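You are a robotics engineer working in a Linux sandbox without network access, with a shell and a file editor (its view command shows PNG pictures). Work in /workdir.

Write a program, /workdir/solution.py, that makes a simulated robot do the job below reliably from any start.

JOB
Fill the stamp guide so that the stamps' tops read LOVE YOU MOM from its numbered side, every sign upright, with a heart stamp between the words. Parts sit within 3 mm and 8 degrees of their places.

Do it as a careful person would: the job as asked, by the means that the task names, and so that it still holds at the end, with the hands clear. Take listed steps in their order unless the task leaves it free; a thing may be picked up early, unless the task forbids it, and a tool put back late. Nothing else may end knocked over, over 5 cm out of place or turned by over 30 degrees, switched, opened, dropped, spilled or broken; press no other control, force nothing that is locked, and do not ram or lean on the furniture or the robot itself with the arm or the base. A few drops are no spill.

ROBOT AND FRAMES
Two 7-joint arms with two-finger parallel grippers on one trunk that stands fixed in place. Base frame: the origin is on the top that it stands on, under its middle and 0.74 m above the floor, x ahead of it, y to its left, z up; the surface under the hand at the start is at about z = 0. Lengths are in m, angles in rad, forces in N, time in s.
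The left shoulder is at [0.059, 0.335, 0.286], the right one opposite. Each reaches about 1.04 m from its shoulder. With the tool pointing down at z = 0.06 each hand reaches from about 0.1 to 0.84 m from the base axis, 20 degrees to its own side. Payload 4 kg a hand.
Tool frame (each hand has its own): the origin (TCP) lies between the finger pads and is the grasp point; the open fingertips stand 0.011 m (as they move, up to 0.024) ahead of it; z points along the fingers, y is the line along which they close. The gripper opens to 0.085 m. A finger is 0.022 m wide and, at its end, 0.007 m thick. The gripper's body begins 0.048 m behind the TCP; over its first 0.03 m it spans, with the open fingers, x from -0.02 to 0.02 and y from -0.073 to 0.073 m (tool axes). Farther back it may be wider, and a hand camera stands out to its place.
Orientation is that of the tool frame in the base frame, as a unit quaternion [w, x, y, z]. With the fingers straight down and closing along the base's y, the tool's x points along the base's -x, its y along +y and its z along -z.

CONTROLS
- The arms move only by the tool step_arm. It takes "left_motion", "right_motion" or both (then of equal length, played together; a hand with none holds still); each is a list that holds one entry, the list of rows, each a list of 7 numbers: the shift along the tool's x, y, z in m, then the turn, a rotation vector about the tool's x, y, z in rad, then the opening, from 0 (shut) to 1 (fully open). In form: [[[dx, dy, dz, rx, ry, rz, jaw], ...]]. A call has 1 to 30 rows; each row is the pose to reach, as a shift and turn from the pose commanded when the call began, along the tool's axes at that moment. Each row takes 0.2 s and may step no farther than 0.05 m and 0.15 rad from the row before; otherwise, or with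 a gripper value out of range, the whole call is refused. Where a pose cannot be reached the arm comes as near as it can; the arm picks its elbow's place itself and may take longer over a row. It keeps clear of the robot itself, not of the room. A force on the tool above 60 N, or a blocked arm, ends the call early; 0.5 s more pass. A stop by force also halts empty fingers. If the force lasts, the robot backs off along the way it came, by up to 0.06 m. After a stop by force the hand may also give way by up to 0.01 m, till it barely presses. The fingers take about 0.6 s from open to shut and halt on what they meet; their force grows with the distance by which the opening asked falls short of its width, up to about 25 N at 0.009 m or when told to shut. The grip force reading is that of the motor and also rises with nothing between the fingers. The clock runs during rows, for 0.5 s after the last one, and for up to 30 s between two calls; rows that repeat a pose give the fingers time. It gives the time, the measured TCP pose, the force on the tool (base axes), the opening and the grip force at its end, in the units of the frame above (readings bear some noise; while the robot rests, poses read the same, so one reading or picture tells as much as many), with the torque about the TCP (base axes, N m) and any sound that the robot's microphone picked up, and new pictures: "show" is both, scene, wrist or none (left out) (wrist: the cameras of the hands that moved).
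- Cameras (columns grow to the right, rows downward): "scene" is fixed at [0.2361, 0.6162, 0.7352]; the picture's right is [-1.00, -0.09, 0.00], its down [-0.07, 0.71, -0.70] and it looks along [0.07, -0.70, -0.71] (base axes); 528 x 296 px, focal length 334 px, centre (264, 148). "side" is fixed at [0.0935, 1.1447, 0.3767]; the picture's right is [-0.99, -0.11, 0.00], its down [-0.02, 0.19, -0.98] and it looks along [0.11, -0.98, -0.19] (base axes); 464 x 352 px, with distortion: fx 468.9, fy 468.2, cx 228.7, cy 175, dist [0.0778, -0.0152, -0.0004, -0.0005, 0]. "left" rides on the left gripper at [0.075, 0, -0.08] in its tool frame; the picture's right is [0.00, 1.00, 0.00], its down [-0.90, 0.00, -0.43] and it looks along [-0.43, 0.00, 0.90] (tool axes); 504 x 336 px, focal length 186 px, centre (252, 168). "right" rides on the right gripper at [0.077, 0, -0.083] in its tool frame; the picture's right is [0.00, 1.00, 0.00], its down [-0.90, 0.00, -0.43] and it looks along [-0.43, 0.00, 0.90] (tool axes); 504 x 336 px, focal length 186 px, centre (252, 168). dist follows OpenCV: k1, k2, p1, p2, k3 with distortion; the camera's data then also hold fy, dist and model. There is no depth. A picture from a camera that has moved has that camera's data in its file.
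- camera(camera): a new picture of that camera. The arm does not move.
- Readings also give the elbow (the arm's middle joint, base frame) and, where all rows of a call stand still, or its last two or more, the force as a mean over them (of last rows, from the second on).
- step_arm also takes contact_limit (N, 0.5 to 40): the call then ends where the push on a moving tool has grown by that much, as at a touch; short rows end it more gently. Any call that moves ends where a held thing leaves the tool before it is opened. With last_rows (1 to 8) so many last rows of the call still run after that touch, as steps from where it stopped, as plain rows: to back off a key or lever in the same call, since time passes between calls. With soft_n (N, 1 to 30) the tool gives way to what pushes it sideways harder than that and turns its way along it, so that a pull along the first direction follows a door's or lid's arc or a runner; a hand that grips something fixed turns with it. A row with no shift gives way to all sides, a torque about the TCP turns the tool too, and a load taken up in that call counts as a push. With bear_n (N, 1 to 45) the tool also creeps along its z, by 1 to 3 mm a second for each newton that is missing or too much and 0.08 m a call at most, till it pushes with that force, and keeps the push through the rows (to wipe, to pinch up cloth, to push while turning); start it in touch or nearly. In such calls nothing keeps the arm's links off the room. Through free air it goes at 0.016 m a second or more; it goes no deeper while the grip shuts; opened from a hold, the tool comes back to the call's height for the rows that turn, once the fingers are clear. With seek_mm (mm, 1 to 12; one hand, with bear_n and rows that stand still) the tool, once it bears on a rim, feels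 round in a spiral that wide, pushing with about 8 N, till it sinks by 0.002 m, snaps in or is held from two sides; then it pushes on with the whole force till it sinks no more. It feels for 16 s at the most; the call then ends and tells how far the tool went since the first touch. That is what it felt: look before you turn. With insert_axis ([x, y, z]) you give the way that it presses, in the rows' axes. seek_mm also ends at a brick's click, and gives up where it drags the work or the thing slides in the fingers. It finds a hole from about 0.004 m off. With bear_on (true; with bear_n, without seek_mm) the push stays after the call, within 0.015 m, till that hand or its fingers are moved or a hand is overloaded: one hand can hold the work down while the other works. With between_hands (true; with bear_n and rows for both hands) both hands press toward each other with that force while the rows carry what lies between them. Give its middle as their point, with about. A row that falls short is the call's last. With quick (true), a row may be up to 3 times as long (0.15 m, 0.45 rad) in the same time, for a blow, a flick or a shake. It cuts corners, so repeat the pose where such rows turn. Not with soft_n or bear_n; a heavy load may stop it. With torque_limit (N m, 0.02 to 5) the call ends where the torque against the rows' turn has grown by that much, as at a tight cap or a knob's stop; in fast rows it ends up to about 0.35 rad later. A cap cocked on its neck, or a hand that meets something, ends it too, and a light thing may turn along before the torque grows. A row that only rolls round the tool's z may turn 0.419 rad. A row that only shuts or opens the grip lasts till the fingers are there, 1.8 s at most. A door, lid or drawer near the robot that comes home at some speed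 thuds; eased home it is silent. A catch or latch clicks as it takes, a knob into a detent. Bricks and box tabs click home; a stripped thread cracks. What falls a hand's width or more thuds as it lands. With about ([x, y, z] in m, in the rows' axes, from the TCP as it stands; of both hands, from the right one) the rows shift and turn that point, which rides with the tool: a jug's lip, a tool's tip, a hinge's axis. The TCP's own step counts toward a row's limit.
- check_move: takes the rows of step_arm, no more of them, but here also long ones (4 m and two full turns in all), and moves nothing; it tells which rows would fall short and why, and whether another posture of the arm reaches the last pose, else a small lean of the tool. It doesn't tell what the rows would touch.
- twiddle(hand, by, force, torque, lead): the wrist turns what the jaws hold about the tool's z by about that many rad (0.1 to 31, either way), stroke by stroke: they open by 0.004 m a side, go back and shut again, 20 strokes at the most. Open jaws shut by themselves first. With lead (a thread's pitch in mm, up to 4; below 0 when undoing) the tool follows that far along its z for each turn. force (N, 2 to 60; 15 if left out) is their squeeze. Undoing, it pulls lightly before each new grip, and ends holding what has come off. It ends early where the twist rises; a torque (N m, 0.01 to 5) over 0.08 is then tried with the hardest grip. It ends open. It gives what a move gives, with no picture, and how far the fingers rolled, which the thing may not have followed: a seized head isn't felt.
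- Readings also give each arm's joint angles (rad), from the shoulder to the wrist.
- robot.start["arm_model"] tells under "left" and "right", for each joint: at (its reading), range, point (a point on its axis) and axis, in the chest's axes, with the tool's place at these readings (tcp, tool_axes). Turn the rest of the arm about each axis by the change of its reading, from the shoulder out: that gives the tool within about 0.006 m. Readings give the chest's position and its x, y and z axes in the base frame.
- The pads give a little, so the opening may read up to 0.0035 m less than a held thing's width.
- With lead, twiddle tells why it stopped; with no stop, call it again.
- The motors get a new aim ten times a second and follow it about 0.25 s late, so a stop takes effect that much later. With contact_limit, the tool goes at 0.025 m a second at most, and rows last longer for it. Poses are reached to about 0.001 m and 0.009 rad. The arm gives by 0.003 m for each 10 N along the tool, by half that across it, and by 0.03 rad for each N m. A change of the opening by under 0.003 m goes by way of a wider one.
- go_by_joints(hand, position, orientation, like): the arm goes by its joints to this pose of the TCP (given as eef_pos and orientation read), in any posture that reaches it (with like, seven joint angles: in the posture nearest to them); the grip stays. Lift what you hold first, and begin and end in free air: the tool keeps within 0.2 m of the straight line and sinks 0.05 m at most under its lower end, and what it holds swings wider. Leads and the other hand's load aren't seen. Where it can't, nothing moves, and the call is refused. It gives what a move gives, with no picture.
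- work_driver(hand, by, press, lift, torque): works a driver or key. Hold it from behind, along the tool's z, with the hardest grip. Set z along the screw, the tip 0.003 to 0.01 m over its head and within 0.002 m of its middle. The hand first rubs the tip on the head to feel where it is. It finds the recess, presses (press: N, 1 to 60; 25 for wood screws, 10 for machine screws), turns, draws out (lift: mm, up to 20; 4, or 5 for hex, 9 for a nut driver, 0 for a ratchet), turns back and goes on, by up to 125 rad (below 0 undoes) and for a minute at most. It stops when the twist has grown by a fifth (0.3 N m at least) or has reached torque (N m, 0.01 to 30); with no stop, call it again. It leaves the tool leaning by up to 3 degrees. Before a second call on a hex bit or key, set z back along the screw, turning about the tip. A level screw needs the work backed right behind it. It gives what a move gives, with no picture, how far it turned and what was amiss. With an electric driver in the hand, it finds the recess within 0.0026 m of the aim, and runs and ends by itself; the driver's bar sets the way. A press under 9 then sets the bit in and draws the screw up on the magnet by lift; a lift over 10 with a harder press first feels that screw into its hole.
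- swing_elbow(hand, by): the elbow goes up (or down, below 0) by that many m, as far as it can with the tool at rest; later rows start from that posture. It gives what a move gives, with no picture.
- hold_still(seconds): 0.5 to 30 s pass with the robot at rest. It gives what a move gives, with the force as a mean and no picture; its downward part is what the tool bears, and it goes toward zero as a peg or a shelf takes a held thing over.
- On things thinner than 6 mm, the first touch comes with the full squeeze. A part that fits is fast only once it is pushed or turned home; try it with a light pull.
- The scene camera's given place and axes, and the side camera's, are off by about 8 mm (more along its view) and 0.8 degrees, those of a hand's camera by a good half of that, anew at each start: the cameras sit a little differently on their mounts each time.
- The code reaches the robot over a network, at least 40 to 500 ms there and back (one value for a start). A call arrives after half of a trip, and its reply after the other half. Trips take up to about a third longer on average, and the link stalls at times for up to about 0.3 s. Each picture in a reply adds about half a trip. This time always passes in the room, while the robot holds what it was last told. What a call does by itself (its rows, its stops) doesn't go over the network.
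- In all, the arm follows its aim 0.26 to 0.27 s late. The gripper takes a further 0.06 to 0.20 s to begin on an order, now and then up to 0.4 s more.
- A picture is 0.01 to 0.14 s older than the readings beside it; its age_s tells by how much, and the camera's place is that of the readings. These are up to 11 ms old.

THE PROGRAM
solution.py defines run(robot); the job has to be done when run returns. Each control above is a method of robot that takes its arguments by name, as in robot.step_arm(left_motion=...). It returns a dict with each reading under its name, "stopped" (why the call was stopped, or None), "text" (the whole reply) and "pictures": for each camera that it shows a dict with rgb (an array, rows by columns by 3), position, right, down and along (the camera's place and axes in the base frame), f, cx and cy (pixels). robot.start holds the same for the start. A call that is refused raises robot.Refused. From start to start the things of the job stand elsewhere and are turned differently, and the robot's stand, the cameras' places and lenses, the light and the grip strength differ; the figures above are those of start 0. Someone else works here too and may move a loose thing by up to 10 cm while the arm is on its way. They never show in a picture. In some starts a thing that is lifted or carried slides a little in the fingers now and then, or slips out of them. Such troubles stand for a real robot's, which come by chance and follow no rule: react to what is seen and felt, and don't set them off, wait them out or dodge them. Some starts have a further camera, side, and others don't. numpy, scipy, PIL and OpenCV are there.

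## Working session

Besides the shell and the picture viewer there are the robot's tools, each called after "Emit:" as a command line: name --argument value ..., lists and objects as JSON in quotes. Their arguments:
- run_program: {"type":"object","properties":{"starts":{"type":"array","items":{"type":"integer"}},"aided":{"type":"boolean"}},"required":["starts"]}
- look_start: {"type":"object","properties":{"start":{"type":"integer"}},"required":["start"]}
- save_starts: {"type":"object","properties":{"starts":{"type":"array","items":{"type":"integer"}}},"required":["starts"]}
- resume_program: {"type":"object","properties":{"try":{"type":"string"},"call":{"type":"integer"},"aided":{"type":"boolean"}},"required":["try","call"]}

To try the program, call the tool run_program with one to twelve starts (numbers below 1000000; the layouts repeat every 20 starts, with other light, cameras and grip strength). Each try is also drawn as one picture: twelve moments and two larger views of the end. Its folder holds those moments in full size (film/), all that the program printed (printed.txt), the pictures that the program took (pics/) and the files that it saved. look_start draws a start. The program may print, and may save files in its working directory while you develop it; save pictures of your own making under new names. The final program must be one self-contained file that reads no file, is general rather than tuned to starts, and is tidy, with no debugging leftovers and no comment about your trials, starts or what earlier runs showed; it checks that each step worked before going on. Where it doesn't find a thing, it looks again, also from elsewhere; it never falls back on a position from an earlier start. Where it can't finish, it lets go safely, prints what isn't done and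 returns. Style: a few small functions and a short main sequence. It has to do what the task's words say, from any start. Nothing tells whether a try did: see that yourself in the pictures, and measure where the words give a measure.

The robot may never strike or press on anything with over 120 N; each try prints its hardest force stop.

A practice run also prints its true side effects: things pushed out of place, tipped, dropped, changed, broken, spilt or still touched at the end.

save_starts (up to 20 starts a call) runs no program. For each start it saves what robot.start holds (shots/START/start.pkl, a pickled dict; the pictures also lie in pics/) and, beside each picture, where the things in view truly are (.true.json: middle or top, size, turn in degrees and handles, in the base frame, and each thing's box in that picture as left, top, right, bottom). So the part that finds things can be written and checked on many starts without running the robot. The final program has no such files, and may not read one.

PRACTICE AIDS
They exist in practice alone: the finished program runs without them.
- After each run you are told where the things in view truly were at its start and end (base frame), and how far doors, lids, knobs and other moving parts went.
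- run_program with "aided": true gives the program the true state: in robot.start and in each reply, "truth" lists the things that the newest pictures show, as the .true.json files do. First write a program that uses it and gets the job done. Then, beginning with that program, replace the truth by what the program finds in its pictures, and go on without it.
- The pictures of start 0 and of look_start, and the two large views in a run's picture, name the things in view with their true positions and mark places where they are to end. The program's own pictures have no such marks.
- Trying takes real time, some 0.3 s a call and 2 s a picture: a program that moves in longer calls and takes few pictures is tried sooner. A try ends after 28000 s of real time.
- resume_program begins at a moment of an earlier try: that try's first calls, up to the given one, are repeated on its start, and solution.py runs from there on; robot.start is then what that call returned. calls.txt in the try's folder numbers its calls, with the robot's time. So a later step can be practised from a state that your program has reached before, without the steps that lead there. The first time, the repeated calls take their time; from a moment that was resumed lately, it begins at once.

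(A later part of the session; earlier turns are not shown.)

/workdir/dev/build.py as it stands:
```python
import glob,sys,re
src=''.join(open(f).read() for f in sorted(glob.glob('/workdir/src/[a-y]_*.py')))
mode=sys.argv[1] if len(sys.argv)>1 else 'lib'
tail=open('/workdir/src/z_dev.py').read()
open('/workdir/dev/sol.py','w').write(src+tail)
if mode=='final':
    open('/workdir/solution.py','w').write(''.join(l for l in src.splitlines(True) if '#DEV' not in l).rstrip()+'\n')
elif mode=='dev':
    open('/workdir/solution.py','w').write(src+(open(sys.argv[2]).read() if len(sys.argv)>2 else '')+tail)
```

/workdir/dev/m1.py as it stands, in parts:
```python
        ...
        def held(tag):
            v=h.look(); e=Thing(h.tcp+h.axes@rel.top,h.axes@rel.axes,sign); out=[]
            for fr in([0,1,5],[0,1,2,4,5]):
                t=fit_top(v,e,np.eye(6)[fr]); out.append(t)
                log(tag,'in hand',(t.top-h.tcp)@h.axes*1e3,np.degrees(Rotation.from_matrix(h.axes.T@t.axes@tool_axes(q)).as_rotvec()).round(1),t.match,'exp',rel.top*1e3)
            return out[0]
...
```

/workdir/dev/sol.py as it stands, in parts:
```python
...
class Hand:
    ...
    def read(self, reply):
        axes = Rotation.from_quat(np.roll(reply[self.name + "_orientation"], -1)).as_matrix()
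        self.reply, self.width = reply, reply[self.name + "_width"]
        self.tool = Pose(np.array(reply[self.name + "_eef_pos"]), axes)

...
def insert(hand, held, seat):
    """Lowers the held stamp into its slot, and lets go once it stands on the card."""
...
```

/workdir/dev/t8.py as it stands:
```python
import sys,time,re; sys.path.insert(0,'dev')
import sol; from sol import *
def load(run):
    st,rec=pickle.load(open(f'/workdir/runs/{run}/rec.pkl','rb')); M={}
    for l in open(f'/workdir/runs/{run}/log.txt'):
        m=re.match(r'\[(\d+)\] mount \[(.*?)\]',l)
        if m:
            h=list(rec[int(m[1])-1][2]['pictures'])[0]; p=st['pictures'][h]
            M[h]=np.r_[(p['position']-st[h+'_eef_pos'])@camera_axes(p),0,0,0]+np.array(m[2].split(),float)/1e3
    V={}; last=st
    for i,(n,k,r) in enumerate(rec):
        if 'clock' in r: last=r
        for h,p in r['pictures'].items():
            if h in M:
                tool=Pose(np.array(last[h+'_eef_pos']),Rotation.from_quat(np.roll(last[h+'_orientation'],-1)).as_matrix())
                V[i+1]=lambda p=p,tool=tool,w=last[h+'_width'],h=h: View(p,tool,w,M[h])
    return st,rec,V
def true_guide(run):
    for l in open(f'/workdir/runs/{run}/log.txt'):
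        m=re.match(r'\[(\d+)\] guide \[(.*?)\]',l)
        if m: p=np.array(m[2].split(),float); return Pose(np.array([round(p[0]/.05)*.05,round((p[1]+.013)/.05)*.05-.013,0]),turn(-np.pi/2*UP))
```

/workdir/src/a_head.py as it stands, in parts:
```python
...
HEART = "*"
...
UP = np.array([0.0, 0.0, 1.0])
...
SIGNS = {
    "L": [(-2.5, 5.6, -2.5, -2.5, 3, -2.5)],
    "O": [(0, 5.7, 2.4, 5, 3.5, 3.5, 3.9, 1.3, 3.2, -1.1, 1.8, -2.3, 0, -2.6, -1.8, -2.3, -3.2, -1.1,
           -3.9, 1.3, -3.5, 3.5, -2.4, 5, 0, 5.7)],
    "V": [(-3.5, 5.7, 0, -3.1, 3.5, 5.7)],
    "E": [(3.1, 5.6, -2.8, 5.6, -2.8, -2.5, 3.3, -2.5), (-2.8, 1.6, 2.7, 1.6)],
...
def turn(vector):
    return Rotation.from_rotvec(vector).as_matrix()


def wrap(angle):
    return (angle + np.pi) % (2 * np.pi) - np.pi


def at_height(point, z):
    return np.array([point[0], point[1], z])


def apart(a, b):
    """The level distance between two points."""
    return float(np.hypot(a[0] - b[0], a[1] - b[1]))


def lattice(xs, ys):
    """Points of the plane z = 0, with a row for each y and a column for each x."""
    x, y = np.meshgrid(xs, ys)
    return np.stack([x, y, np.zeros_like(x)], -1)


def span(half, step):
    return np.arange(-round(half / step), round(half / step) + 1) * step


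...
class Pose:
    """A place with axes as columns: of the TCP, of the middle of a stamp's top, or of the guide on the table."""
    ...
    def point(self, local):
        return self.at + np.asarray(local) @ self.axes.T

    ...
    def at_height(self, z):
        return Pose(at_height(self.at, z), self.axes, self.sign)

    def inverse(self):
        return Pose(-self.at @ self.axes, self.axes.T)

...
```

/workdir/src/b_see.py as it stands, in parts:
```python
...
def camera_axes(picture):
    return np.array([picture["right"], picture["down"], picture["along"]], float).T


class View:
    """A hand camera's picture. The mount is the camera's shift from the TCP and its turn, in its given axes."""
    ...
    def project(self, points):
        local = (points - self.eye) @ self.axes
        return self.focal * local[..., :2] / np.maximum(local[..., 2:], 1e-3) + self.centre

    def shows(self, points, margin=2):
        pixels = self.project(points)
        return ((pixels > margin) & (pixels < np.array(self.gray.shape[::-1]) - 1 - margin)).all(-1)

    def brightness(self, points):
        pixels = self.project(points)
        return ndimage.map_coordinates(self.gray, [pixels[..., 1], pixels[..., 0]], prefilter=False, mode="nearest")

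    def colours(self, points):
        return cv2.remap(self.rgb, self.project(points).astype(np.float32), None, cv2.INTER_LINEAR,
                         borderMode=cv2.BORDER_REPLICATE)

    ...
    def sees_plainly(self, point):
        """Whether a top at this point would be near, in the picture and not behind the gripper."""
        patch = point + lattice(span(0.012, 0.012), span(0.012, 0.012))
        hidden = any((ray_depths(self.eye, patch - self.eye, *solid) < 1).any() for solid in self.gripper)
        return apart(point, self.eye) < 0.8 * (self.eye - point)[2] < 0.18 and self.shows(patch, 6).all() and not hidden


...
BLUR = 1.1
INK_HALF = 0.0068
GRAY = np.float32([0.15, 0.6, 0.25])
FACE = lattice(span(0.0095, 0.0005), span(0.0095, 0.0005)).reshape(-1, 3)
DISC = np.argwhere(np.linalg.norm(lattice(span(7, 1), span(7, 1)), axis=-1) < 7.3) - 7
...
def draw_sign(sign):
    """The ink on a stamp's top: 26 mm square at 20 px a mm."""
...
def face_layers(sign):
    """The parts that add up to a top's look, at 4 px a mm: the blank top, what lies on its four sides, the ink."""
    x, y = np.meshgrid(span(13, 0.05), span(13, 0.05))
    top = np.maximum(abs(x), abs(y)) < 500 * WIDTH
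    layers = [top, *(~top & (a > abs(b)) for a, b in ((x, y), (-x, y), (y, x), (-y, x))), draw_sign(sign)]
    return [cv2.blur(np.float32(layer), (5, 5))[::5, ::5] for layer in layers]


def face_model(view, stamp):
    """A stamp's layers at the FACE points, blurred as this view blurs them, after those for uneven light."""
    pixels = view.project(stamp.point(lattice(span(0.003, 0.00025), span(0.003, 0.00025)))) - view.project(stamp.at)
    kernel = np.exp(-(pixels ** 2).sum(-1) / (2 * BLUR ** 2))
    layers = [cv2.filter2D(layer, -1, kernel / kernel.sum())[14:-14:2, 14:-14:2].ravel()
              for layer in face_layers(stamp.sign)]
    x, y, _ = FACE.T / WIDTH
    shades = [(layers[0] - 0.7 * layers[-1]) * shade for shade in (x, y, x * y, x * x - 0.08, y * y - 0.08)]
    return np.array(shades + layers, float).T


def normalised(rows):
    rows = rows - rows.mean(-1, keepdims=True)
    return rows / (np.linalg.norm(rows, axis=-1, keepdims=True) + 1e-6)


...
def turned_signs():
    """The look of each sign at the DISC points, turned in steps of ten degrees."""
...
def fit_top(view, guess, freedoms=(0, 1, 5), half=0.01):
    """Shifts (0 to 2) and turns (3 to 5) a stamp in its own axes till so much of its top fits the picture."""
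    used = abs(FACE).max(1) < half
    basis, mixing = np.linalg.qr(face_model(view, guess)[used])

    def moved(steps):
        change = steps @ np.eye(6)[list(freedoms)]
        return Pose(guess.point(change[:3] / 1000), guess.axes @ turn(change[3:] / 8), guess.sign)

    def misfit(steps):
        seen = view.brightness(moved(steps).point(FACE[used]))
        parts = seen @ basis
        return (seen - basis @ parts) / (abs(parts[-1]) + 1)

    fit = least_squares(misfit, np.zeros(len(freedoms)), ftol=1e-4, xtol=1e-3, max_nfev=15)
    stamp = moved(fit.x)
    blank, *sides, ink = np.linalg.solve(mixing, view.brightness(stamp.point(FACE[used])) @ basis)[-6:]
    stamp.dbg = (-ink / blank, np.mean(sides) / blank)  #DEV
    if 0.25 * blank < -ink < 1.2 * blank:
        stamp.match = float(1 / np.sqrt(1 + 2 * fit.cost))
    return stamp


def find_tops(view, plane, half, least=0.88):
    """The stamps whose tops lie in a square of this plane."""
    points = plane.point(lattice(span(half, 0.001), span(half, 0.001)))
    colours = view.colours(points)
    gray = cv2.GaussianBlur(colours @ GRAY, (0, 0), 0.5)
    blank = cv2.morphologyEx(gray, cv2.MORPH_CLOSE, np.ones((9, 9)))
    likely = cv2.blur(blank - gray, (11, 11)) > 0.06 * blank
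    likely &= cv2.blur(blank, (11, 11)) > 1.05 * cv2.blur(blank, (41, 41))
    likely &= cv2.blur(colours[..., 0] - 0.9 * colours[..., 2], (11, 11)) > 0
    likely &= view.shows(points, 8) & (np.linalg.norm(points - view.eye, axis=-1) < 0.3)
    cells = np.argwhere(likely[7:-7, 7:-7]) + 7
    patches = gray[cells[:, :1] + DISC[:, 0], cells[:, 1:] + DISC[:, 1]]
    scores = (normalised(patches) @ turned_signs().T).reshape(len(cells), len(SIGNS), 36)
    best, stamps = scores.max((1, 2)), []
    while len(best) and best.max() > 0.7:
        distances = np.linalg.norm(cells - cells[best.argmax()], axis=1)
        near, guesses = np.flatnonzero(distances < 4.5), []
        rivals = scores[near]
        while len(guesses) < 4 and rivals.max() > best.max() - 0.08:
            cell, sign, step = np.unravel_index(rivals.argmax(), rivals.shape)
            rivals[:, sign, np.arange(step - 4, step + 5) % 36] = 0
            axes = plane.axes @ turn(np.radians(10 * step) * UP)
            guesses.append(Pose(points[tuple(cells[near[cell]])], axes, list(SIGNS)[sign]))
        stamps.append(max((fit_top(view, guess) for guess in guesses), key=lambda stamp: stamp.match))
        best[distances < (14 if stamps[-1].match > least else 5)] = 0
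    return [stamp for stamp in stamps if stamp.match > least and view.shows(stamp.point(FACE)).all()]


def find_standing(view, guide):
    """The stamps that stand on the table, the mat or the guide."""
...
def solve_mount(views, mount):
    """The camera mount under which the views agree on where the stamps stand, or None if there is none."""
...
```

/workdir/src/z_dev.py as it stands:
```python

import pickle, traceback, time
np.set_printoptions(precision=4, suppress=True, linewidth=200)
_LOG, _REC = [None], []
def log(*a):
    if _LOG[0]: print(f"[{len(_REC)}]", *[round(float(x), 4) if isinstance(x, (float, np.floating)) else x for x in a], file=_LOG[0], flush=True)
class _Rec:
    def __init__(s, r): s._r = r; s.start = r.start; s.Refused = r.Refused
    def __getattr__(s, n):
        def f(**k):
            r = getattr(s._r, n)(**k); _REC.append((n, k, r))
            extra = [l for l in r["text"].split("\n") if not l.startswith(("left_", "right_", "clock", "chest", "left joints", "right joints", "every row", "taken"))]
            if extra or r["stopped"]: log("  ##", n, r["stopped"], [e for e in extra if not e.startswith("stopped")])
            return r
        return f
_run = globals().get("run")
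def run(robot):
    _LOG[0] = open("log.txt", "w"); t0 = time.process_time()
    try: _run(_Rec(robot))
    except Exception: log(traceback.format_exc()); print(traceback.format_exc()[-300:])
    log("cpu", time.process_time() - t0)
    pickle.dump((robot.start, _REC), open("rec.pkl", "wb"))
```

View /workdir/dev/a.png

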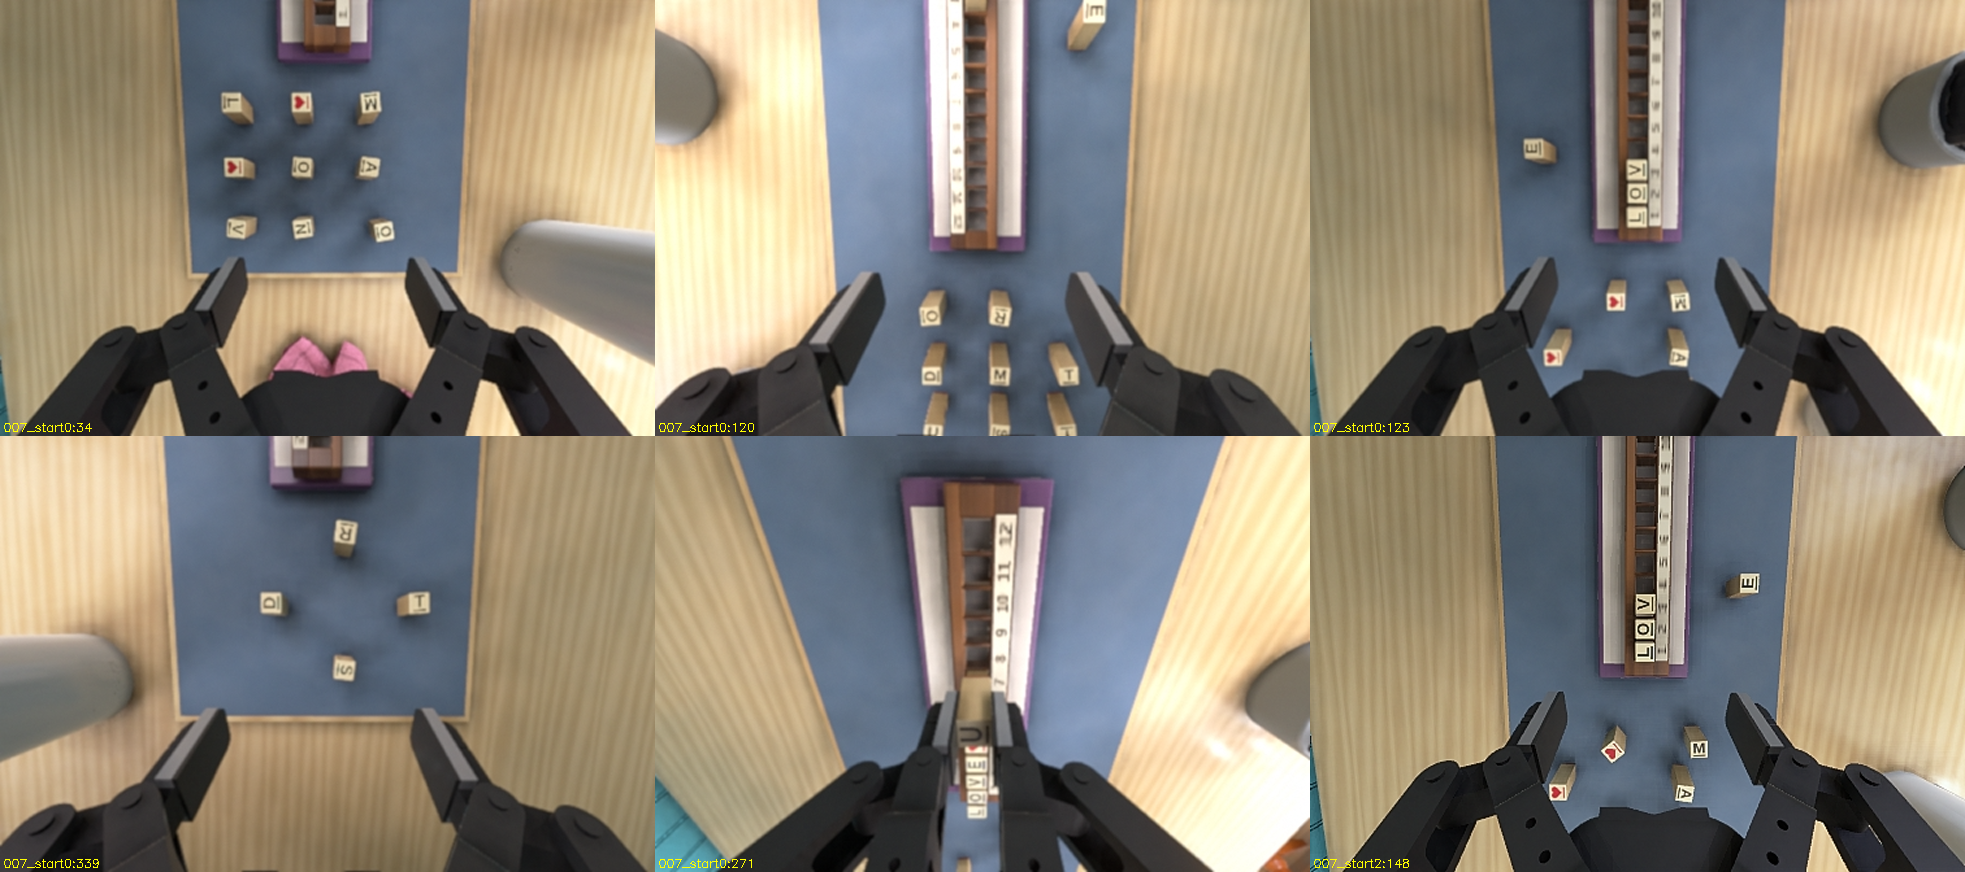

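```bash
cd /workdir && export OMP_NUM_THREADS=1 OPENBLAS_NUM_THREADS=1 && ls shots shots/2 shots/2/pics data; python3 - <<'E'
import pickle
d=pickle.load(open('/workdir/data/cal6.pkl','rb')); print(type(d),len(d), type(d[0]), d[0].keys() if isinstance(d[0],dict) else [type(x) for x in d[0]])
st,rec=pickle.load(open('/workdir/runs/007_start0/rec.pkl','rb')); print(rec[33][2]['truth'][:3], len(rec[33][2]['truth']))
E
ls -la runs/*/rec.pkl; df -h /workdir | tail -1
```

```text
data:
avg.pkl
cal2.pkl
cal4.pkl
cal6.pkl
cal9.pkl
fix.pkl

shots:
0
1
2
3
4
5
6
7
8
9

shots/2:
pics
start.pkl

shots/2/pics:
000_left.json
000_left.png
000_left.true.json
000_right.json
000_right.png
000_right.true.json
000_scene.json
000_scene.png
000_scene.true.json
000_side.json
000_side.png
000_side.true.json
-rw-r--r-- 1 agent agent  31619181 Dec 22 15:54 runs/005_start2/rec.pkl
-rw-r--r-- 1 agent agent  27367479 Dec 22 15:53 runs/005_start3/rec.pkl
-rw-r--r-- 1 agent agent 160327351 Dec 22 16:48 runs/006_start0/rec.pkl
-rw-r--r-- 1 agent agent  86066586 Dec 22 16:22 runs/006_start3/rec.pkl
-rw-r--r-- 1 agent agent  40378356 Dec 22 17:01 runs/007_start0/rec.pkl
-rw-r--r-- 1 agent agent 151125640 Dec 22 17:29 runs/007_start2/rec.pkl
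/dev/vda        252G  2.3G   79G   3% /Traceback (most recent call last):
  File "<stdin>", line 2, in <module>
KeyError: 0
```

```bash
cd /workdir && python3 - <<'E'
import pickle
d=pickle.load(open('/workdir/data/cal6.pkl','rb'))
def sh(x,n=0):
    if isinstance(x,dict): return {k:sh(v,n+1) for k,v in list(x.items())[:4]} if n<3 else 'dict'+str(list(x)[:6])
    if isinstance(x,(list,tuple)): return [len(x)]+[sh(v,n+1) for v in x[:3]] if n<3 else 'list'
    return type(x).__name__
print(sh(d))
st,rec=pickle.load(open('/workdir/runs/007_start0/rec.pkl','rb')); print(rec[33][2]['truth'][:2], len(rec[33][2]['truth']))
print([ (t['name'],t['middle']) for t in rec[122][2]['truth']])
E
```

```text
{'left': [19, [2, "dict['stopped', 'text', 'clock', 'left_eef_pos', 'left_orientation', 'left_wrist_force']", "dict['stopped', 'text', 'taken', 'truth', 'pictures']"], [2, "dict['stopped', 'text', 'clock', 'left_eef_pos', 'left_orientation', 'left_wrist_force']", "dict['stopped', 'text', 'taken', 'truth', 'pictures']"], [2, "dict['stopped', 'text', 'clock', 'left_eef_pos', 'left_orientation', 'left_wrist_force']", "dict['stopped', 'text', 'taken', 'truth', 'pictures']"]], 'right': [23, [2, "dict['stopped', 'text', 'clock', 'left_eef_pos', 'left_orientation', 'left_wrist_force']", "dict['stopped', 'text', 'taken', 'truth', 'pictures']"], [2, "dict['stopped', 'text', 'clock', 'left_eef_pos', 'left_orientation', 'left_wrist_force']", "dict['stopped', 'text', 'taken', 'truth', 'pictures']"], [2, "dict['stopped', 'text', 'clock', 'left_eef_pos', 'left_orientation', 'left_wrist_force']", "dict['stopped', 'text', 'taken', 'truth', 'pictures']"]], 'g': [2, 'float', 'float']}
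[{'name': 'letter stamp', 'centre': [0.38, 0.177, 0.027], 'size': [0.016, 0.016, 0.038], 'yaw': 90.0, 'tilt': 0, 'foot_top_z': [0.008, 0.046]}, {'name': 'letter stamp', 'centre': [0.26, -0.203, 0.027], 'size': [0.016, 0.016, 0.038], 'yaw': -87.0, 'tilt': 0, 'foot_top_z': [0.008, 0.046]}] 16Traceback (most recent call last):
  File "<stdin>", line 9, in <module>
KeyError: 'middle'
```

```bash
cd /workdir && export OMP_NUM_THREADS=1 OPENBLAS_NUM_THREADS=1 && cat > dev/ds.py <<'E'
# builds data/ds.pkl: list of dict(name, picture, tool(at,axes), width, mount, guide(x,y), stamps[(sign,x,y,z,yaw)])
from t8 import *
import json,glob
LEFT=["L*V","*ON","MAO"]; RIGHT=["ETY","RMS","ODU"]
YL=[[90,-90,83],[-90,85,-82],[6,83,100]]; YR=[[-84,3,-174],[172,-3,-97],[-87,89,-6]]
def layout(n):
    things=[t for f in glob.glob(f'shots/{n%20}/pics/*.true.json') for t in (lambda j:j if isinstance(j,list) else j['things'])(json.load(open(f)))]
    bd=[t for t in things if 'guide' in t['name']]
    N=[t for t in things if t['name']=='letter n stamp'][0]['centre']; gx,gy=N[0]-.02,N[1]-.3
    out=[]
    for side,rows,Y in ((1,LEFT,YL),(-1,RIGHT,YR)):
        for i,dx in enumerate((.08,.02,-.04)):
            for j,dy in enumerate((.19,.245,.3)):
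                x,y,yaw=gx+dx,gy+side*dy,Y[i][j]
                for t in things:
                    if t['name'].endswith('stamp') and np.hypot(t['centre'][0]-x,t['centre'][1]-y)<.027: x,y,yaw=*t['centre'][:2],t['yaw']; break
                out.append(Pose(np.array([x,y,.046]),turn(np.radians(yaw)*UP),rows[i][j]))
    return (gx,gy),out
def P(r,h): return Pose(np.array(r[h+'_eef_pos']),Rotation.from_quat(np.roll(r[h+'_orientation'],-1)).as_matrix())
def item(name,p,tool,w,mount,g,stamps): return dict(name=name,picture=p,tool=(tool.at,tool.axes),width=w,mount=mount,guide=g,stamps=[(s.sign,s.at,s.yaw) for s in stamps])
def from_run(run,last=10**9):
    st,rec,V=load(run); g,stamps=layout(int(run.split('start')[1])); held={}; out=[]
    for i,(n,k,r) in enumerate(rec[:last]):
        if 'clock' in r:
            for h in ('left','right'):
                t=P(r,h); w=r[h+'_width']
                if h not in held and .013<w<.018:
                    s=min(stamps,key=lambda s:np.linalg.norm(s.at-t.at))
                    if np.linalg.norm(s.at-t.at)<.02: stamps.remove(s); held[h]=t.inverse()@s
                elif h in held and w>.02:
                    s=t@held.pop(h); stamps.append(Pose(at_height(s.at,.058 if s.at[2]>.052 else .046),turn(s.yaw*UP),s.sign))
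                elif h in held and w<.01: return out
        if i+1 in V and not held:
            v=V[i+1]; p,tool,w,h=v.__defaults__; vv=v()
            mount=np.r_[(vv.eye-tool.at)@vv.given_axes,Rotation.from_matrix(vv.given_axes.T@vv.axes).as_rotvec()]
            if vv.eye[2]<.3: out.append(item(f'{run}:{i+1}',p,tool,w,mount,g,stamps))
    return out
if __name__=='__main__':
    D=[]
    for run,last in (('007_start0',403),('007_start2',300),('006_start3',130),('005_start3',999)): D+=from_run(run,last); print(len(D))
    for n in (4,6,9):
        d=pickle.load(open(f'data/cal{n}.pkl','rb')); g,stamps=layout(n)
        for h in ('left','right'):
            r,c=d[h][0]; p=c['pictures'][h]; m0=np.r_[(p['position']-r[h+'_eef_pos'])@camera_axes(p),0,0,0]
            vs=[View(c['pictures'][h],P(r,h),r[h+'_width'],m0) for r,c in d[h]]
            m=solve_mount([v for v in vs if v.eye[2]<.27][:10],m0); print(n,h,(m-m0)*1e3)
            D+=[item(f'cal{n}{h}:{i}',c['pictures'][h],P(r,h),r[h+'_width'],m,g,stamps) for i,(r,c) in enumerate(d[h]) if vs[i].eye[2]<.27]
    pickle.dump(D,open('data/ds.pkl','wb')); print(len(D))
E
python3 dev/build.py; time python3 dev/ds.py
```

```text
59Traceback (most recent call last):
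  File "/workdir/dev/ds.py", line 40, in <module>
    for run,last in (('007_start0',403),('007_start2',300),('006_start3',130),('005_start3',999)): D+=from_run(run,last); print(len(D))
                                                                                                      ~~~~~~~~^^^^^^^^^^
  File "/workdir/dev/ds.py", line 22, in from_run
    st,rec,V=load(run); g,stamps=layout(int(run.split('start')[1])); held={}; out=[]
                                 ~~~~~~^^^^^^^^^^^^^^^^^^^^^^^^^^^^
  File "/workdir/dev/ds.py", line 9, in layout
    N=[t for t in things if t['name']=='letter n stamp'][0]['centre']; gx,gy=N[0]-.02,N[1]-.3
      ~~~~~~~~~~~~~~~~~~~~~~~~~~~~~~~~~~~~~~~~~~~~~~~~~~^^^
IndexError: list index out of range

real	0m1.783s
user	0m1.209s
sys	0m0.335s
```

```bash
cd /workdir && export OMP_NUM_THREADS=1 OPENBLAS_NUM_THREADS=1 && python3 - <<'E'
s=open('dev/ds.py').read()
s=s.replace("""    N=[t for t in things if t['name']=='letter n stamp'][0]['centre']; gx,gy=N[0]-.02,N[1]-.3
""","""    off=dict(n=(.02,.3),a=(-.04,.245),t=(.08,-.245),r=(.02,-.19),s=(.02,-.3),d=(-.04,-.245))
    gx,gy=[np.array(t['centre'][:2])-off[k] for t in things for k in off if t['name']==f'letter {k} stamp'][0]
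""")
open('dev/ds.py','w').write(s)
E
time python3 dev/ds.py
cat > dev/ev.py <<'E'
from t8 import *
from multiprocessing import Pool
D=pickle.load(open('/workdir/data/ds.pkl','rb'))
def mk(d): return View(d['picture'],Pose(*d['tool']),d['width'],d['mount']),Pose(np.array([*d['guide'],0]),turn(-np.pi/2*UP)),[Pose(at,turn(y*UP),s) for s,at,y in d['stamps']]
def one(d):
    v,g,T=mk(d); t=time.process_time(); F=find_standing(v,g); t=time.process_time()-t; out=[]
    for s in T:
        m=[f for f in F if apart(f.at,s.at)<.012]
        dist=np.linalg.norm(s.at-v.eye); ob=apart(s.at,v.eye)/(v.eye-s.at)[2]
        if m: out.append(('hit',d['name'],s.sign,m[0].sign,dist,ob,*(m[0].at-s.at)*1e3,np.degrees(wrap(m[0].yaw-s.yaw)),m[0].match))
        elif v.sees_plainly(s.at): out.append(('miss',d['name'],s.sign,'',dist,ob,*s.at))
    out+=[('false',d['name'],f.sign,'',*f.at,f.match) for f in F if all(apart(f.at,s.at)>=.012 for s in T)]
    return out,t
if __name__=='__main__':
    R=Pool(2).map(one,D[::int(sys.argv[1])]); print('time',np.mean([t for _,t in R])); R=[x for o,_ in R for x in o]
    H=[r for r in R if r[0]=='hit']; bad=[r for r in H if r[2]!=r[3] or np.linalg.norm(r[6:9])>2 or abs(r[9])>5]
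    f=lambda r:' '.join(str(round(x,3)) if not isinstance(x,str) else x for x in r)
    for k,L in (('bad',bad),('miss',[r for r in R if r[0]=='miss']),('false',[r for r in R if r[0]=='false'])):
        print(k,len(L),'of',len(H)); [print(' ',f(r)) for r in L[:int(sys.argv[2])]]
    for s in SIGNS:
        A=np.array([r[6:] for r in H if r[2]==s and r not in bad]); print(s,len(A),'yaw',A[:,3].mean().round(1),A[:,3].std().round(1),'xy',A[:,:2].std(0).round(2),'match',np.percentile(A[:,4],[1,10,50]).round(3))
E
time python3 dev/ev.py 1 25
```

```text
59
108
138
169
4 left [-2.9705  1.12    3.9684 -0.2896 -0.9129 -2.99  ]
4 right [ -0.4449  -0.0524  -3.1206 -11.2519   6.0344  -7.8085]
6 left [-1.8614 -0.4701  4.697   1.108  -5.2373 -8.7217]
6 right [ 1.1664 -1.4393  0.8891  1.8314 -1.0458  4.4691]
9 left [ 0.5024 -1.4125 10.7607  6.6998 -2.005   2.9905]
9 right [-7.7994 -0.6523 13.1037 -3.4549  8.546   1.2835]
283
time 1.5498719203745577
bad 35 of 1579
  hit 007_start0:282 E E 0.204 1.242 -0.361 -2.321 -0.0 0.778 0.937
  hit 007_start0:301 E E 0.234 1.233 -0.237 -2.629 -0.0 0.53 0.951
  hit 007_start0:323 * * 0.161 0.745 -1.98 -0.679 -0.0 -0.322 0.982
  hit 007_start0:341 * * 0.189 0.205 -2.004 -0.254 -0.0 -0.577 0.982
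  hit 007_start2:117 O O 0.177 0.676 -1.867 1.705 -0.0 2.09 0.965
  hit 007_start2:145 E E 0.266 0.78 -2.254 1.52 -0.0 0.879 0.971
  hit 007_start2:148 O O 0.201 0.021 -1.825 1.852 0.0 2.181 0.971
  hit 007_start2:152 E E 0.197 0.608 -2.279 1.075 -0.0 0.369 0.923
  hit 007_start2:155 O O 0.163 0.273 -1.965 1.783 -0.0 2.014 0.974
  hit 007_start2:155 E E 0.195 0.576 -2.415 0.899 0.0 0.785 0.966
  hit 007_start2:158 O O 0.166 0.368 -1.845 2.078 -0.0 2.514 0.977
  hit 007_start2:158 E E 0.191 0.537 -2.026 0.889 -0.0 0.795 0.971
  hit 007_start2:162 O O 0.184 0.618 -1.919 2.059 -0.0 2.39 0.973
  hit 007_start2:162 E E 0.169 0.023 -2.019 1.149 -0.0 0.555 0.97
  hit 007_start2:167 E E 0.205 0.698 -2.318 1.197 0.0 0.877 0.967
  hit 007_start2:170 E E 0.173 0.206 -1.984 1.296 -0.0 0.505 0.962
  hit 007_start2:177 E E 0.267 0.793 -2.246 1.525 -0.0 -0.239 0.964
  hit 007_start2:180 O O 0.201 0.021 -1.884 1.87 -0.0 2.512 0.966
  hit 007_start2:180 E E 0.236 0.479 -2.434 0.833 -0.0 1.801 0.937
  hit 007_start2:190 O O 0.155 0.94 -2.474 1.91 -0.0 1.678 0.991
  hit 007_start2:190 E E 0.148 0.644 -2.143 1.127 0.0 0.594 0.987
  hit 007_start2:202 O O 0.149 0.284 -1.956 2.101 -0.0 1.534 0.99
  hit 007_start2:202 E E 0.164 0.565 -2.636 1.984 -0.0 0.265 0.974
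  hit 007_start2:208 O O 0.152 0.843 -1.773 1.576 -0.0 2.998 0.988
  hit 007_start2:219 O O 0.202 0.953 -1.953 1.815 -0.0 3.064 0.962
miss 10 of 1579
  miss 007_start0:15 Y  0.216 0.472 0.38 -0.313 0.046
  miss 007_start0:34 O  0.219 0.154 0.32 0.232 0.046
  miss 007_start0:120 O  0.226 0.578 0.26 -0.203 0.046
  miss 007_start0:123 M  0.239 0.5 0.26 0.177 0.046
  miss 007_start0:339 S  0.201 0.181 0.32 -0.313 0.046
  miss 007_start0:344 M  0.238 0.502 0.26 0.177 0.046
  miss 007_start2:148 E  0.236 0.478 0.262 0.086 0.046
  miss cal4left:3 L  0.173 0.436 0.43 0.177 0.046
  miss cal4right:0 T  0.223 0.484 0.43 -0.258 0.046
  miss cal6right:0 S  0.21 0.38 0.37 -0.313 0.046
false 1 of 1579
  false 007_start0:246 *  0.316 -0.101 0.058 0.904
L 92 yaw -0.1 0.7 xy [0.44 0.42] match [0.927 0.954 0.978]
O 246 yaw 0.4 0.6 xy [0.41 0.36] match [0.955 0.966 0.983]
V 87 yaw 0.5 0.8 xy [0.6  0.44] match [0.923 0.95  0.975]
E 74 yaw 0.3 0.7 xy [0.25 0.59] match [0.923 0.941 0.972]
Y 71 yaw 0.3 0.4 xy [0.38 0.43] match [0.957 0.967 0.983]
U 59 yaw 1.1 1.1 xy [0.63 0.46] match [0.924 0.961 0.983]
M 183 yaw 0.3 0.4 xy [0.37 0.33] match [0.925 0.947 0.969]
A 95 yaw -0.0 0.3 xy [0.26 0.29] match [0.947 0.956 0.98 ]
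D 92 yaw 0.8 0.4 xy [0.33 0.32] match [0.941 0.963 0.979]
N 70 yaw 0.1 0.3 xy [0.17 0.2 ] match [0.934 0.964 0.981]
R 105 yaw 0.2 0.6 xy [0.26 0.33] match [0.941 0.964 0.979]
S 60 yaw 0.7 0.3 xy [0.21 0.29] match [0.907 0.919 0.965]
T 89 yaw 0.9 0.6 xy [0.25 0.43] match [0.939 0.959 0.977]
* 221 yaw 0.3 0.5 xy [0.35 0.4 ] match [0.977 0.983 0.99 ]
real	1m36.037s
user	1m33.518s
sys	0m0.758s

real	3m51.566s
user	7m21.106s
sys	0m0.480s
```

```bash
cd /workdir && export OMP_NUM_THREADS=1 OPENBLAS_NUM_THREADS=1 && cat > dev/t13.py <<'E'
from ev import *
L="007_start0:15 Y;007_start0:34 O;007_start0:120 O;007_start0:123 M;007_start0:339 S;007_start2:148 E;cal4left:3 L;cal4right:0 T;cal6right:0 S"
for x in L.split(';'):
    n,sg=x.split(); v,g,T=mk([d for d in D if d['name']==n][0])
    tops=find_tops(v,Pose(at_height(v.eye,0.052),np.eye(3)),0.2,least=-1); F=find_standing(v,g)
    for s in T:
        if s.sign==sg and v.sees_plainly(s.at) and all(apart(f.at,s.at)>.012 for f in F):
            a=fit_top(v,s); b=fit_top(v,s,half=INK_HALF)
            print(x,round(a.match,2),np.round(a.dbg,2),round(b.match,2),np.round(b.dbg,2),[(t.sign,round(t.match,2)) for t in tops if apart(t.at,s.at)<.014])
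v,g,T=mk([d for d in D if d['name']=='007_start0:246'][0])
for f in find_standing(v,g): a=fit_top(v,f); print(f.sign,f.at,a.match,np.round(a.dbg,2),np.round(fit_top(v,f,half=INK_HALF).dbg,2))
E
python3 dev/t13.py
```

```text
007_start0:15 Y 0.89 [0.48 0.55] 0.99 [0.48 0.51] []
007_start0:34 O 0.9 [0.61 0.43] 0.96 [0.61 0.41] []
007_start0:120 O 0.9 [0.47 0.55] 0.97 [0.49 0.5 ] []
007_start0:123 M 0.93 [0.61 0.45] 0.94 [0.64 0.35] [('*', 0.8)]
007_start0:339 S 0.83 [0.48 0.51] 0.9 [0.45 0.41] [('S', 0.82)]
007_start2:148 E 0.53 [0.8  0.58] 0.49 [0.82 0.59] [('E', 0.9)]
cal4left:3 L 0.95 [1.16 0.41] 0.0 [1.2  1.16] [('L', 0.94)]
cal4right:0 T 0.81 [0.51 0.5 ] 0.84 [0.46 0.49] [('T', 0.8)]
cal6right:0 S 0.84 [0.75 0.47] 0.9 [0.82 0.63] [('S', 0.85)]
* [0.3006 0.017  0.058 ] 0.9608395147695838 [0.58 0.42] [ 0.59 -1.11]
E [0.3004 0.0374 0.058 ] 0.9175131967579289 [0.57 0.42] [0.59 0.17]
Y [ 0.3007 -0.0029  0.058 ] 0.9239070365558263 [0.52 0.43] [0.54 0.17]
V [0.3004 0.0571 0.058 ] 0.9300939661720868 [0.55 0.41] [ 0.56 -0.49]
O [ 0.3    -0.0227  0.058 ] 0.8907154154321655 [0.53 0.52] [0.56 0.18]
O [0.2999 0.0764 0.058 ] 0.9347225447961044 [0.58 0.5 ] [ 0.6  -0.09]
* [ 0.3157 -0.1008  0.058 ] 0.660869661172983 [0.31 0.74] [0.31 0.28]
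```

```bash
cd /workdir && export OMP_NUM_THREADS=1 OPENBLAS_NUM_THREADS=1 && cat > dev/t14.py <<'E'
from ev import *
S={s:[] for s in SIGNS}; G=lattice(span(.009,.0001),span(.009,.0001))
for d in D:
    v,g,T=mk(d); raw=ndimage.spline_filter(np.asarray(d['picture']['rgb'],np.float32)@GRAY)
    for s in T:
        depth=(s.at-v.eye)@v.axes[:,2]
        if depth<.135 and v.shows(s.point(FACE)).all() and apart(s.at,v.eye)<1.1*(v.eye-s.at)[2] and s.at[2]<.05:
            f=fit_top(v,s)
            if f.match>.8:
                px=v.project(f.point(G)); im=ndimage.map_coordinates(raw,[px[...,1],px[...,0]],prefilter=False)
                S[s.sign].append((depth,im/np.percentile(im[15:-15,15:-15],80),d['name'],f.at,f.axes))
pickle.dump(S,open('data/faces.pkl','wb'))
tiles=[]
for s in SIGNS:
    L=sorted(S[s],key=lambda x:x[0])[:20]; print(s,len(S[s]),round(L[0][0],3),round(L[-1][0],3))
    a=np.mean([x[1] for x in L],0); a=cv2.resize(np.clip(a*220,0,255).astype(np.uint8),(271,271),interpolation=cv2.INTER_CUBIC)
    a=cv2.cvtColor(a,cv2.COLOR_GRAY2BGR); ink=cv2.resize(draw_sign(s)[80:-80,80:-80],(271,271))>.5
    cs,_=cv2.findContours(ink.astype(np.uint8),cv2.RETR_LIST,cv2.CHAIN_APPROX_NONE); cv2.drawContours(a,cs,-1,(0,0,255),1); tiles.append(a[::-1])
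cv2.imwrite('dev/a.png',np.vstack([np.hstack(tiles[:7]),np.hstack(tiles[7:])]))
E
python3 dev/t14.py
```

```text
L 24 0.107 0.133
O 46 0.104 0.128
V 20 0.115 0.134
E 15 0.106 0.133
Y 10 0.125 0.135
U 6 0.123 0.132
M 34 0.099 0.13
A 19 0.114 0.133
D 7 0.118 0.128
N 13 0.117 0.133
R 24 0.096 0.13
S 7 0.097 0.135
T 17 0.108 0.134
* 52 0.104 0.127
```

View /workdir/dev/a.png

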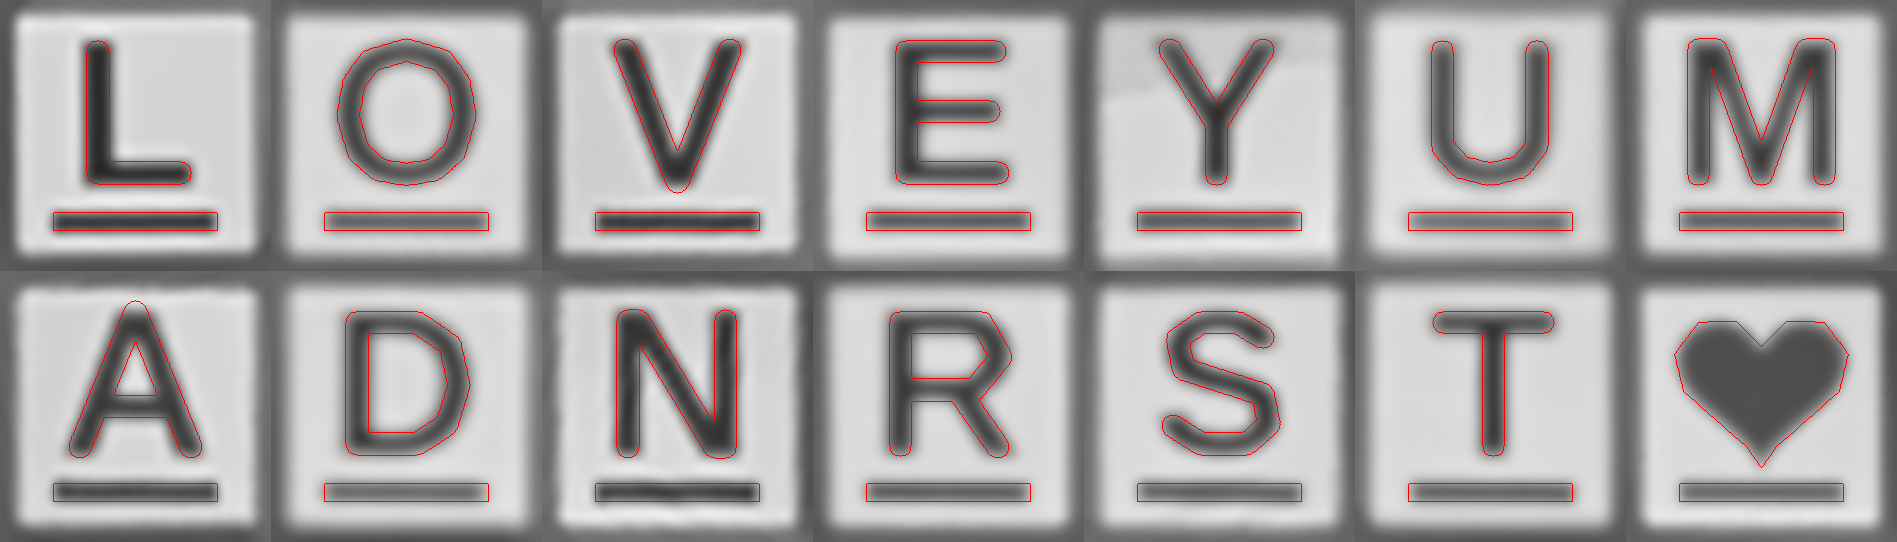

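```bash
cd /workdir && export OMP_NUM_THREADS=1 OPENBLAS_NUM_THREADS=1 && python3 - <<'E'
import sys; sys.path.insert(0,'dev'); from ed import sub
sub('b_see.py','''    """A stamp's layers at the FACE points, blurred as this view blurs them, after those for uneven light."""''','''    """What a top's look at the FACE points is made of: uneven light, its blurred layers, and more or less blur."""''')
sub('b_see.py','''    shades = [(layers[0] - 0.7 * layers[-1]) * shade for shade in (x, y, x * y, x * x - 0.08, y * y - 0.08)]
    return np.array(shades + layers, float).T
''','''    shades = [(layers[0] - 0.7 * layers[-1]) * shade for shade in (x, y, x * y, x * x - 0.08, y * y - 0.08)]
    return np.array(shades + layers + [haze], float).T
''')
sub('b_see.py','''    kernel = np.exp(-(pixels ** 2).sum(-1) / (2 * BLUR ** 2))
    layers = [cv2.filter2D(layer, -1, kernel / kernel.sum())[14:-14:2, 14:-14:2].ravel()
              for layer in face_layers(stamp.sign)]
''','''
    def blurred(layer, blur=BLUR):
        kernel = np.exp(-(pixels ** 2).sum(-1) / (2 * blur ** 2))
        return cv2.filter2D(layer, -1, kernel / kernel.sum())[14:-14:2, 14:-14:2].ravel()

    sharp = face_layers(stamp.sign)
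    layers, face = [blurred(layer) for layer in sharp], 0.8 * sharp[0] - sharp[-1]
    haze = blurred(face, 1.1 * BLUR) - blurred(face, 0.9 * BLUR)
''')
sub('b_see.py','(abs(parts[-1]) + 1)','(abs(parts[-2]) + 1)')
sub('b_see.py','''    blank, *sides, ink = np.linalg.solve(mixing, view.brightness(stamp.point(FACE[used])) @ basis)[-6:]
    stamp.dbg = (-ink / blank, np.mean(sides) / blank)  #DEV
    if 0.25 * blank < -ink < 1.2 * blank:
''','''    blank, *_, ink, haze = np.linalg.solve(mixing, view.brightness(stamp.point(FACE[used])) @ basis)[-7:]
    stamp.dbg = (-ink / blank, -haze / ink)  #DEV
    if 0.25 * blank < -ink < 1.4 * blank and abs(haze) < -4 * ink:
''')
sub('b_see.py','> 0.06 * blank','> 0.035 * blank')
sub('b_see.py','''    best, stamps = scores.max((1, 2)), []
''','''    red, green, _ = colours[tuple(cells.T)].T
    scores[(red > 1.6 * green)[:, None] != [sign == HEART for sign in SIGNS]] = 0
    best, stamps = scores.max((1, 2)), []
''')
s=open('dev/ev.py').read()
s=s.replace("np.linalg.norm(r[6:9])>2 ","np.linalg.norm(r[6:9])>3.5 ").replace("m[0].match))","m[0].match,*m[0].dbg,(lambda c:c[0]/c[1])(v.colours(m[0].at[None,None])[0,0])))").replace(".round(3))\n",".round(3),'ink',np.percentile(A[:,5],[0,100]).round(2),'haze',np.percentile(A[:,6],[0,100]).round(2),'red',np.percentile(A[:,7],[0,100]).round(2))\n")
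open('dev/ev.py','w').write(s)
E
python3 dev/build.py; time python3 dev/ev.py 1 12
```

```text
time 2.0299567988692586
bad 1 of 1596
  hit cal6right:5 O O 0.181 0.595 3.04 0.629 -0.0 -177.411 0.944 0.847 -0.336 1.104
miss 4 of 1596
  miss 007_start0:34 O  0.219 0.154 0.32 0.232 0.046
  miss 007_start0:120 O  0.226 0.578 0.26 -0.203 0.046
  miss 007_start0:344 M  0.238 0.502 0.26 0.177 0.046
  miss cal4right:0 T  0.223 0.484 0.43 -0.258 0.046
false 3 of 1596
  false 007_start0:17 T  0.252 -0.299 0.046 0.925
  false 006_start3:11 T  0.262 0.19 0.046 0.917
  false cal4right:0 T  0.495 -0.37 0.046 0.908
L 97 yaw -0.1 0.6 xy [0.43 0.45] match [0.944 0.963 0.984] ink [0.46 1.01] haze [-1.93  0.87] red [1.01 1.17]
O 260 yaw 0.5 0.7 xy [0.59 0.53] match [0.957 0.972 0.987] ink [0.5  0.97] haze [-2.3  0.7] red [0.99 1.2 ]
V 88 yaw 0.5 0.8 xy [0.59 0.44] match [0.95  0.969 0.985] ink [0.42 0.89] haze [-2.63  1.05] red [1.01 1.18]
E 92 yaw 0.4 0.7 xy [0.88 0.8 ] match [0.924 0.959 0.976] ink [0.46 0.92] haze [-2.55  0.75] red [1.01 1.19]
Y 75 yaw 0.3 0.4 xy [0.42 0.46] match [0.952 0.968 0.985] ink [0.46 0.83] haze [-1.44  0.77] red [1.04 1.31]
U 59 yaw 1.1 1.1 xy [0.63 0.46] match [0.937 0.965 0.984] ink [0.48 0.84] haze [-1.57  0.76] red [1.   1.19]
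M 188 yaw 0.3 0.4 xy [0.36 0.35] match [0.93  0.954 0.975] ink [0.54 0.92] haze [-2.01  0.98] red [1.02 1.26]
A 95 yaw -0.0 0.3 xy [0.26 0.29] match [0.97  0.976 0.985] ink [0.47 0.81] haze [-2.54  0.18] red [1.02 1.22]
D 92 yaw 0.8 0.4 xy [0.33 0.32] match [0.941 0.967 0.982] ink [0.45 0.91] haze [-1.45  0.47] red [1.   1.21]
N 70 yaw 0.1 0.3 xy [0.18 0.2 ] match [0.952 0.972 0.989] ink [0.44 0.88] haze [-2.53  0.38] red [1.01 1.16]
R 105 yaw 0.2 0.6 xy [0.26 0.33] match [0.955 0.966 0.981] ink [0.46 0.9 ] haze [-1.67  0.89] red [1.02 1.21]
S 62 yaw 0.6 0.3 xy [0.21 0.29] match [0.906 0.922 0.969] ink [0.41 0.75] haze [-1.68  0.58] red [1.01 1.21]
T 89 yaw 0.9 0.6 xy [0.25 0.43] match [0.944 0.963 0.979] ink [0.5  0.95] haze [-1.09  0.66] red [1.01 1.3 ]
* 223 yaw 0.2 0.5 xy [0.39 0.4 ] match [0.99  0.993 0.996] ink [0.53 0.68] haze [-2.69  1.46] red [1.96 4.46]
real	5m5.862s
user	9m36.868s
sys	0m0.557s
```

```bash
cd /workdir && export OMP_NUM_THREADS=1 OPENBLAS_NUM_THREADS=1 && cat > dev/t13.py <<'E'
from ev import *
L="007_start0:34 .32 .232;007_start0:120 .26 -.203;007_start0:344 .26 .177;cal4right:0 .43 -.258;cal6right:5 .31 -.203;007_start0:17 .252 -.299;006_start3:11 .262 .19;cal4right:0 .495 -.37"
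ims=[]
for x in L.split(';'):
    n,px,py=x.split(); v,g,T=mk([d for d in D if d['name']==n][0]); p=np.array([float(px),float(py),.046])
    p2=v.eye+(p-v.eye)*(.052-v.eye[2])/(p-v.eye)[2]
    points=p2+lattice(span(.04,.001),span(.04,.001)); colours=v.colours(points)
    gray = cv2.GaussianBlur(colours @ GRAY, (0, 0), 0.5); blank = cv2.morphologyEx(gray, cv2.MORPH_CLOSE, np.ones((9, 9)))
    sc=(normalised(gray[40+DISC[:,0],40+DISC[:,1]])@turned_signs().T).reshape(-1,36).max(1)
    print(x,'contrast',(cv2.blur(blank-gray,(11,11))/blank)[40,40].round(3),'bright',(cv2.blur(blank,(11,11))/cv2.blur(blank,(41,41)))[40,40].round(2),'col',cv2.blur(colours,(11,11))[40,40].round(),{list(SIGNS)[i]:round(sc[i],2).item() for i in np.argsort(-sc)[:4]})
    for f in find_standing(v,g):
        if apart(f.at,p)<.014: print('   found',f.sign,f.at,f.yaw,round(f.match,2),round(fit_top(v,f).match,2),np.round(f.dbg,2))
    for f in T:
        if apart(f.at,p)<.014: print('   true',f.sign,f.at,f.yaw,round(fit_top(v,f,half=INK_HALF).match,2),round(fit_top(v,f).match,2))
    ims.append(cv2.resize(colours[15:-15,15:-15,::-1],(240,240),interpolation=cv2.INTER_CUBIC))
cv2.imwrite('dev/a.png',np.hstack(ims))
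E
python3 dev/t13.py
```

```text
007_start0:34 .32 .232 contrast 0.117 bright 1.88 col [174. 161. 129.] {'O': 0.7599999904632568, 'D': 0.6899999976158142, 'U': 0.6800000071525574, 'S': 0.5099999904632568}
   true O [0.32  0.232 0.046] 1.4835298641951802 0.96 0.9
007_start0:120 .26 -.203 contrast 0.072 bright 1.65 col [212. 193. 156.] {'O': 0.6399999856948853, 'D': 0.6100000143051147, 'U': 0.5199999809265137, 'R': 0.4699999988079071}
   true O [ 0.26  -0.203  0.046] -1.5184364492350666 0.98 0.9
007_start0:344 .26 .177 contrast 0.116 bright 1.7 col [176. 171. 147.] {'M': 0.7200000286102295, '*': 0.7099999785423279, 'N': 0.6899999976158142, 'R': 0.5600000023841858}
   true M [0.26  0.177 0.046] 0.10471975511965981 0.9 0.91
cal4right:0 .43 -.258 contrast 0.067 bright 1.75 col [231. 219. 180.] {'T': 0.7699999809265137, 'Y': 0.6299999952316284, 'S': 0.49000000953674316, 'E': 0.4699999988079071}
   true T [ 0.43  -0.258  0.046] 0.05235987755982989 0.85 0.81
cal6right:5 .31 -.203 contrast 0.162 bright 1.73 col [186. 166. 128.] {'O': 0.7300000190734863, 'D': 0.699999988079071, 'U': 0.6800000071525574, 'L': 0.5299999713897705}
   found O [ 0.313  -0.2024  0.046 ] 1.6683443140191396 0.94 0.76 [ 0.85 -0.34]
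   true O [ 0.31  -0.203  0.046] -1.5184364492350666 0.93 0.77
007_start0:17 .252 -.299 contrast 0.198 bright 1.15 col [ 93.  98. 108.] {'T': 0.7099999785423279, 'L': 0.6100000143051147, 'S': 0.6000000238418579, 'Y': 0.6000000238418579}
   found T [ 0.2524 -0.2986  0.046 ] 2.363953467922327 0.93 0.7 [1.11 1.57]
006_start3:11 .262 .19 contrast 0.241 bright 1.16 col [81. 76. 75.] {'T': 0.699999988079071, 'L': 0.6800000071525574, 'S': 0.6200000047683716, 'V': 0.6100000143051147}
   found T [0.262  0.1904 0.046 ] 2.266627395542692 0.92 0.71 [1.33 1.63]
cal4right:0 .495 -.37 contrast 0.25 bright 1.05 col [122. 108.  91.] {'E': 0.6700000166893005, 'T': 0.6600000262260437, 'S': 0.6499999761581421, 'Y': 0.5899999737739563}
   found T [ 0.4955 -0.3696  0.046 ] -2.3655778917127703 0.91 0.72 [1.35 1.18][ WARN:0@23.847] global loadsave.cpp:1063 imwrite_ Unsupported depth image for selected encoder is fallbacked to CV_8U.
```

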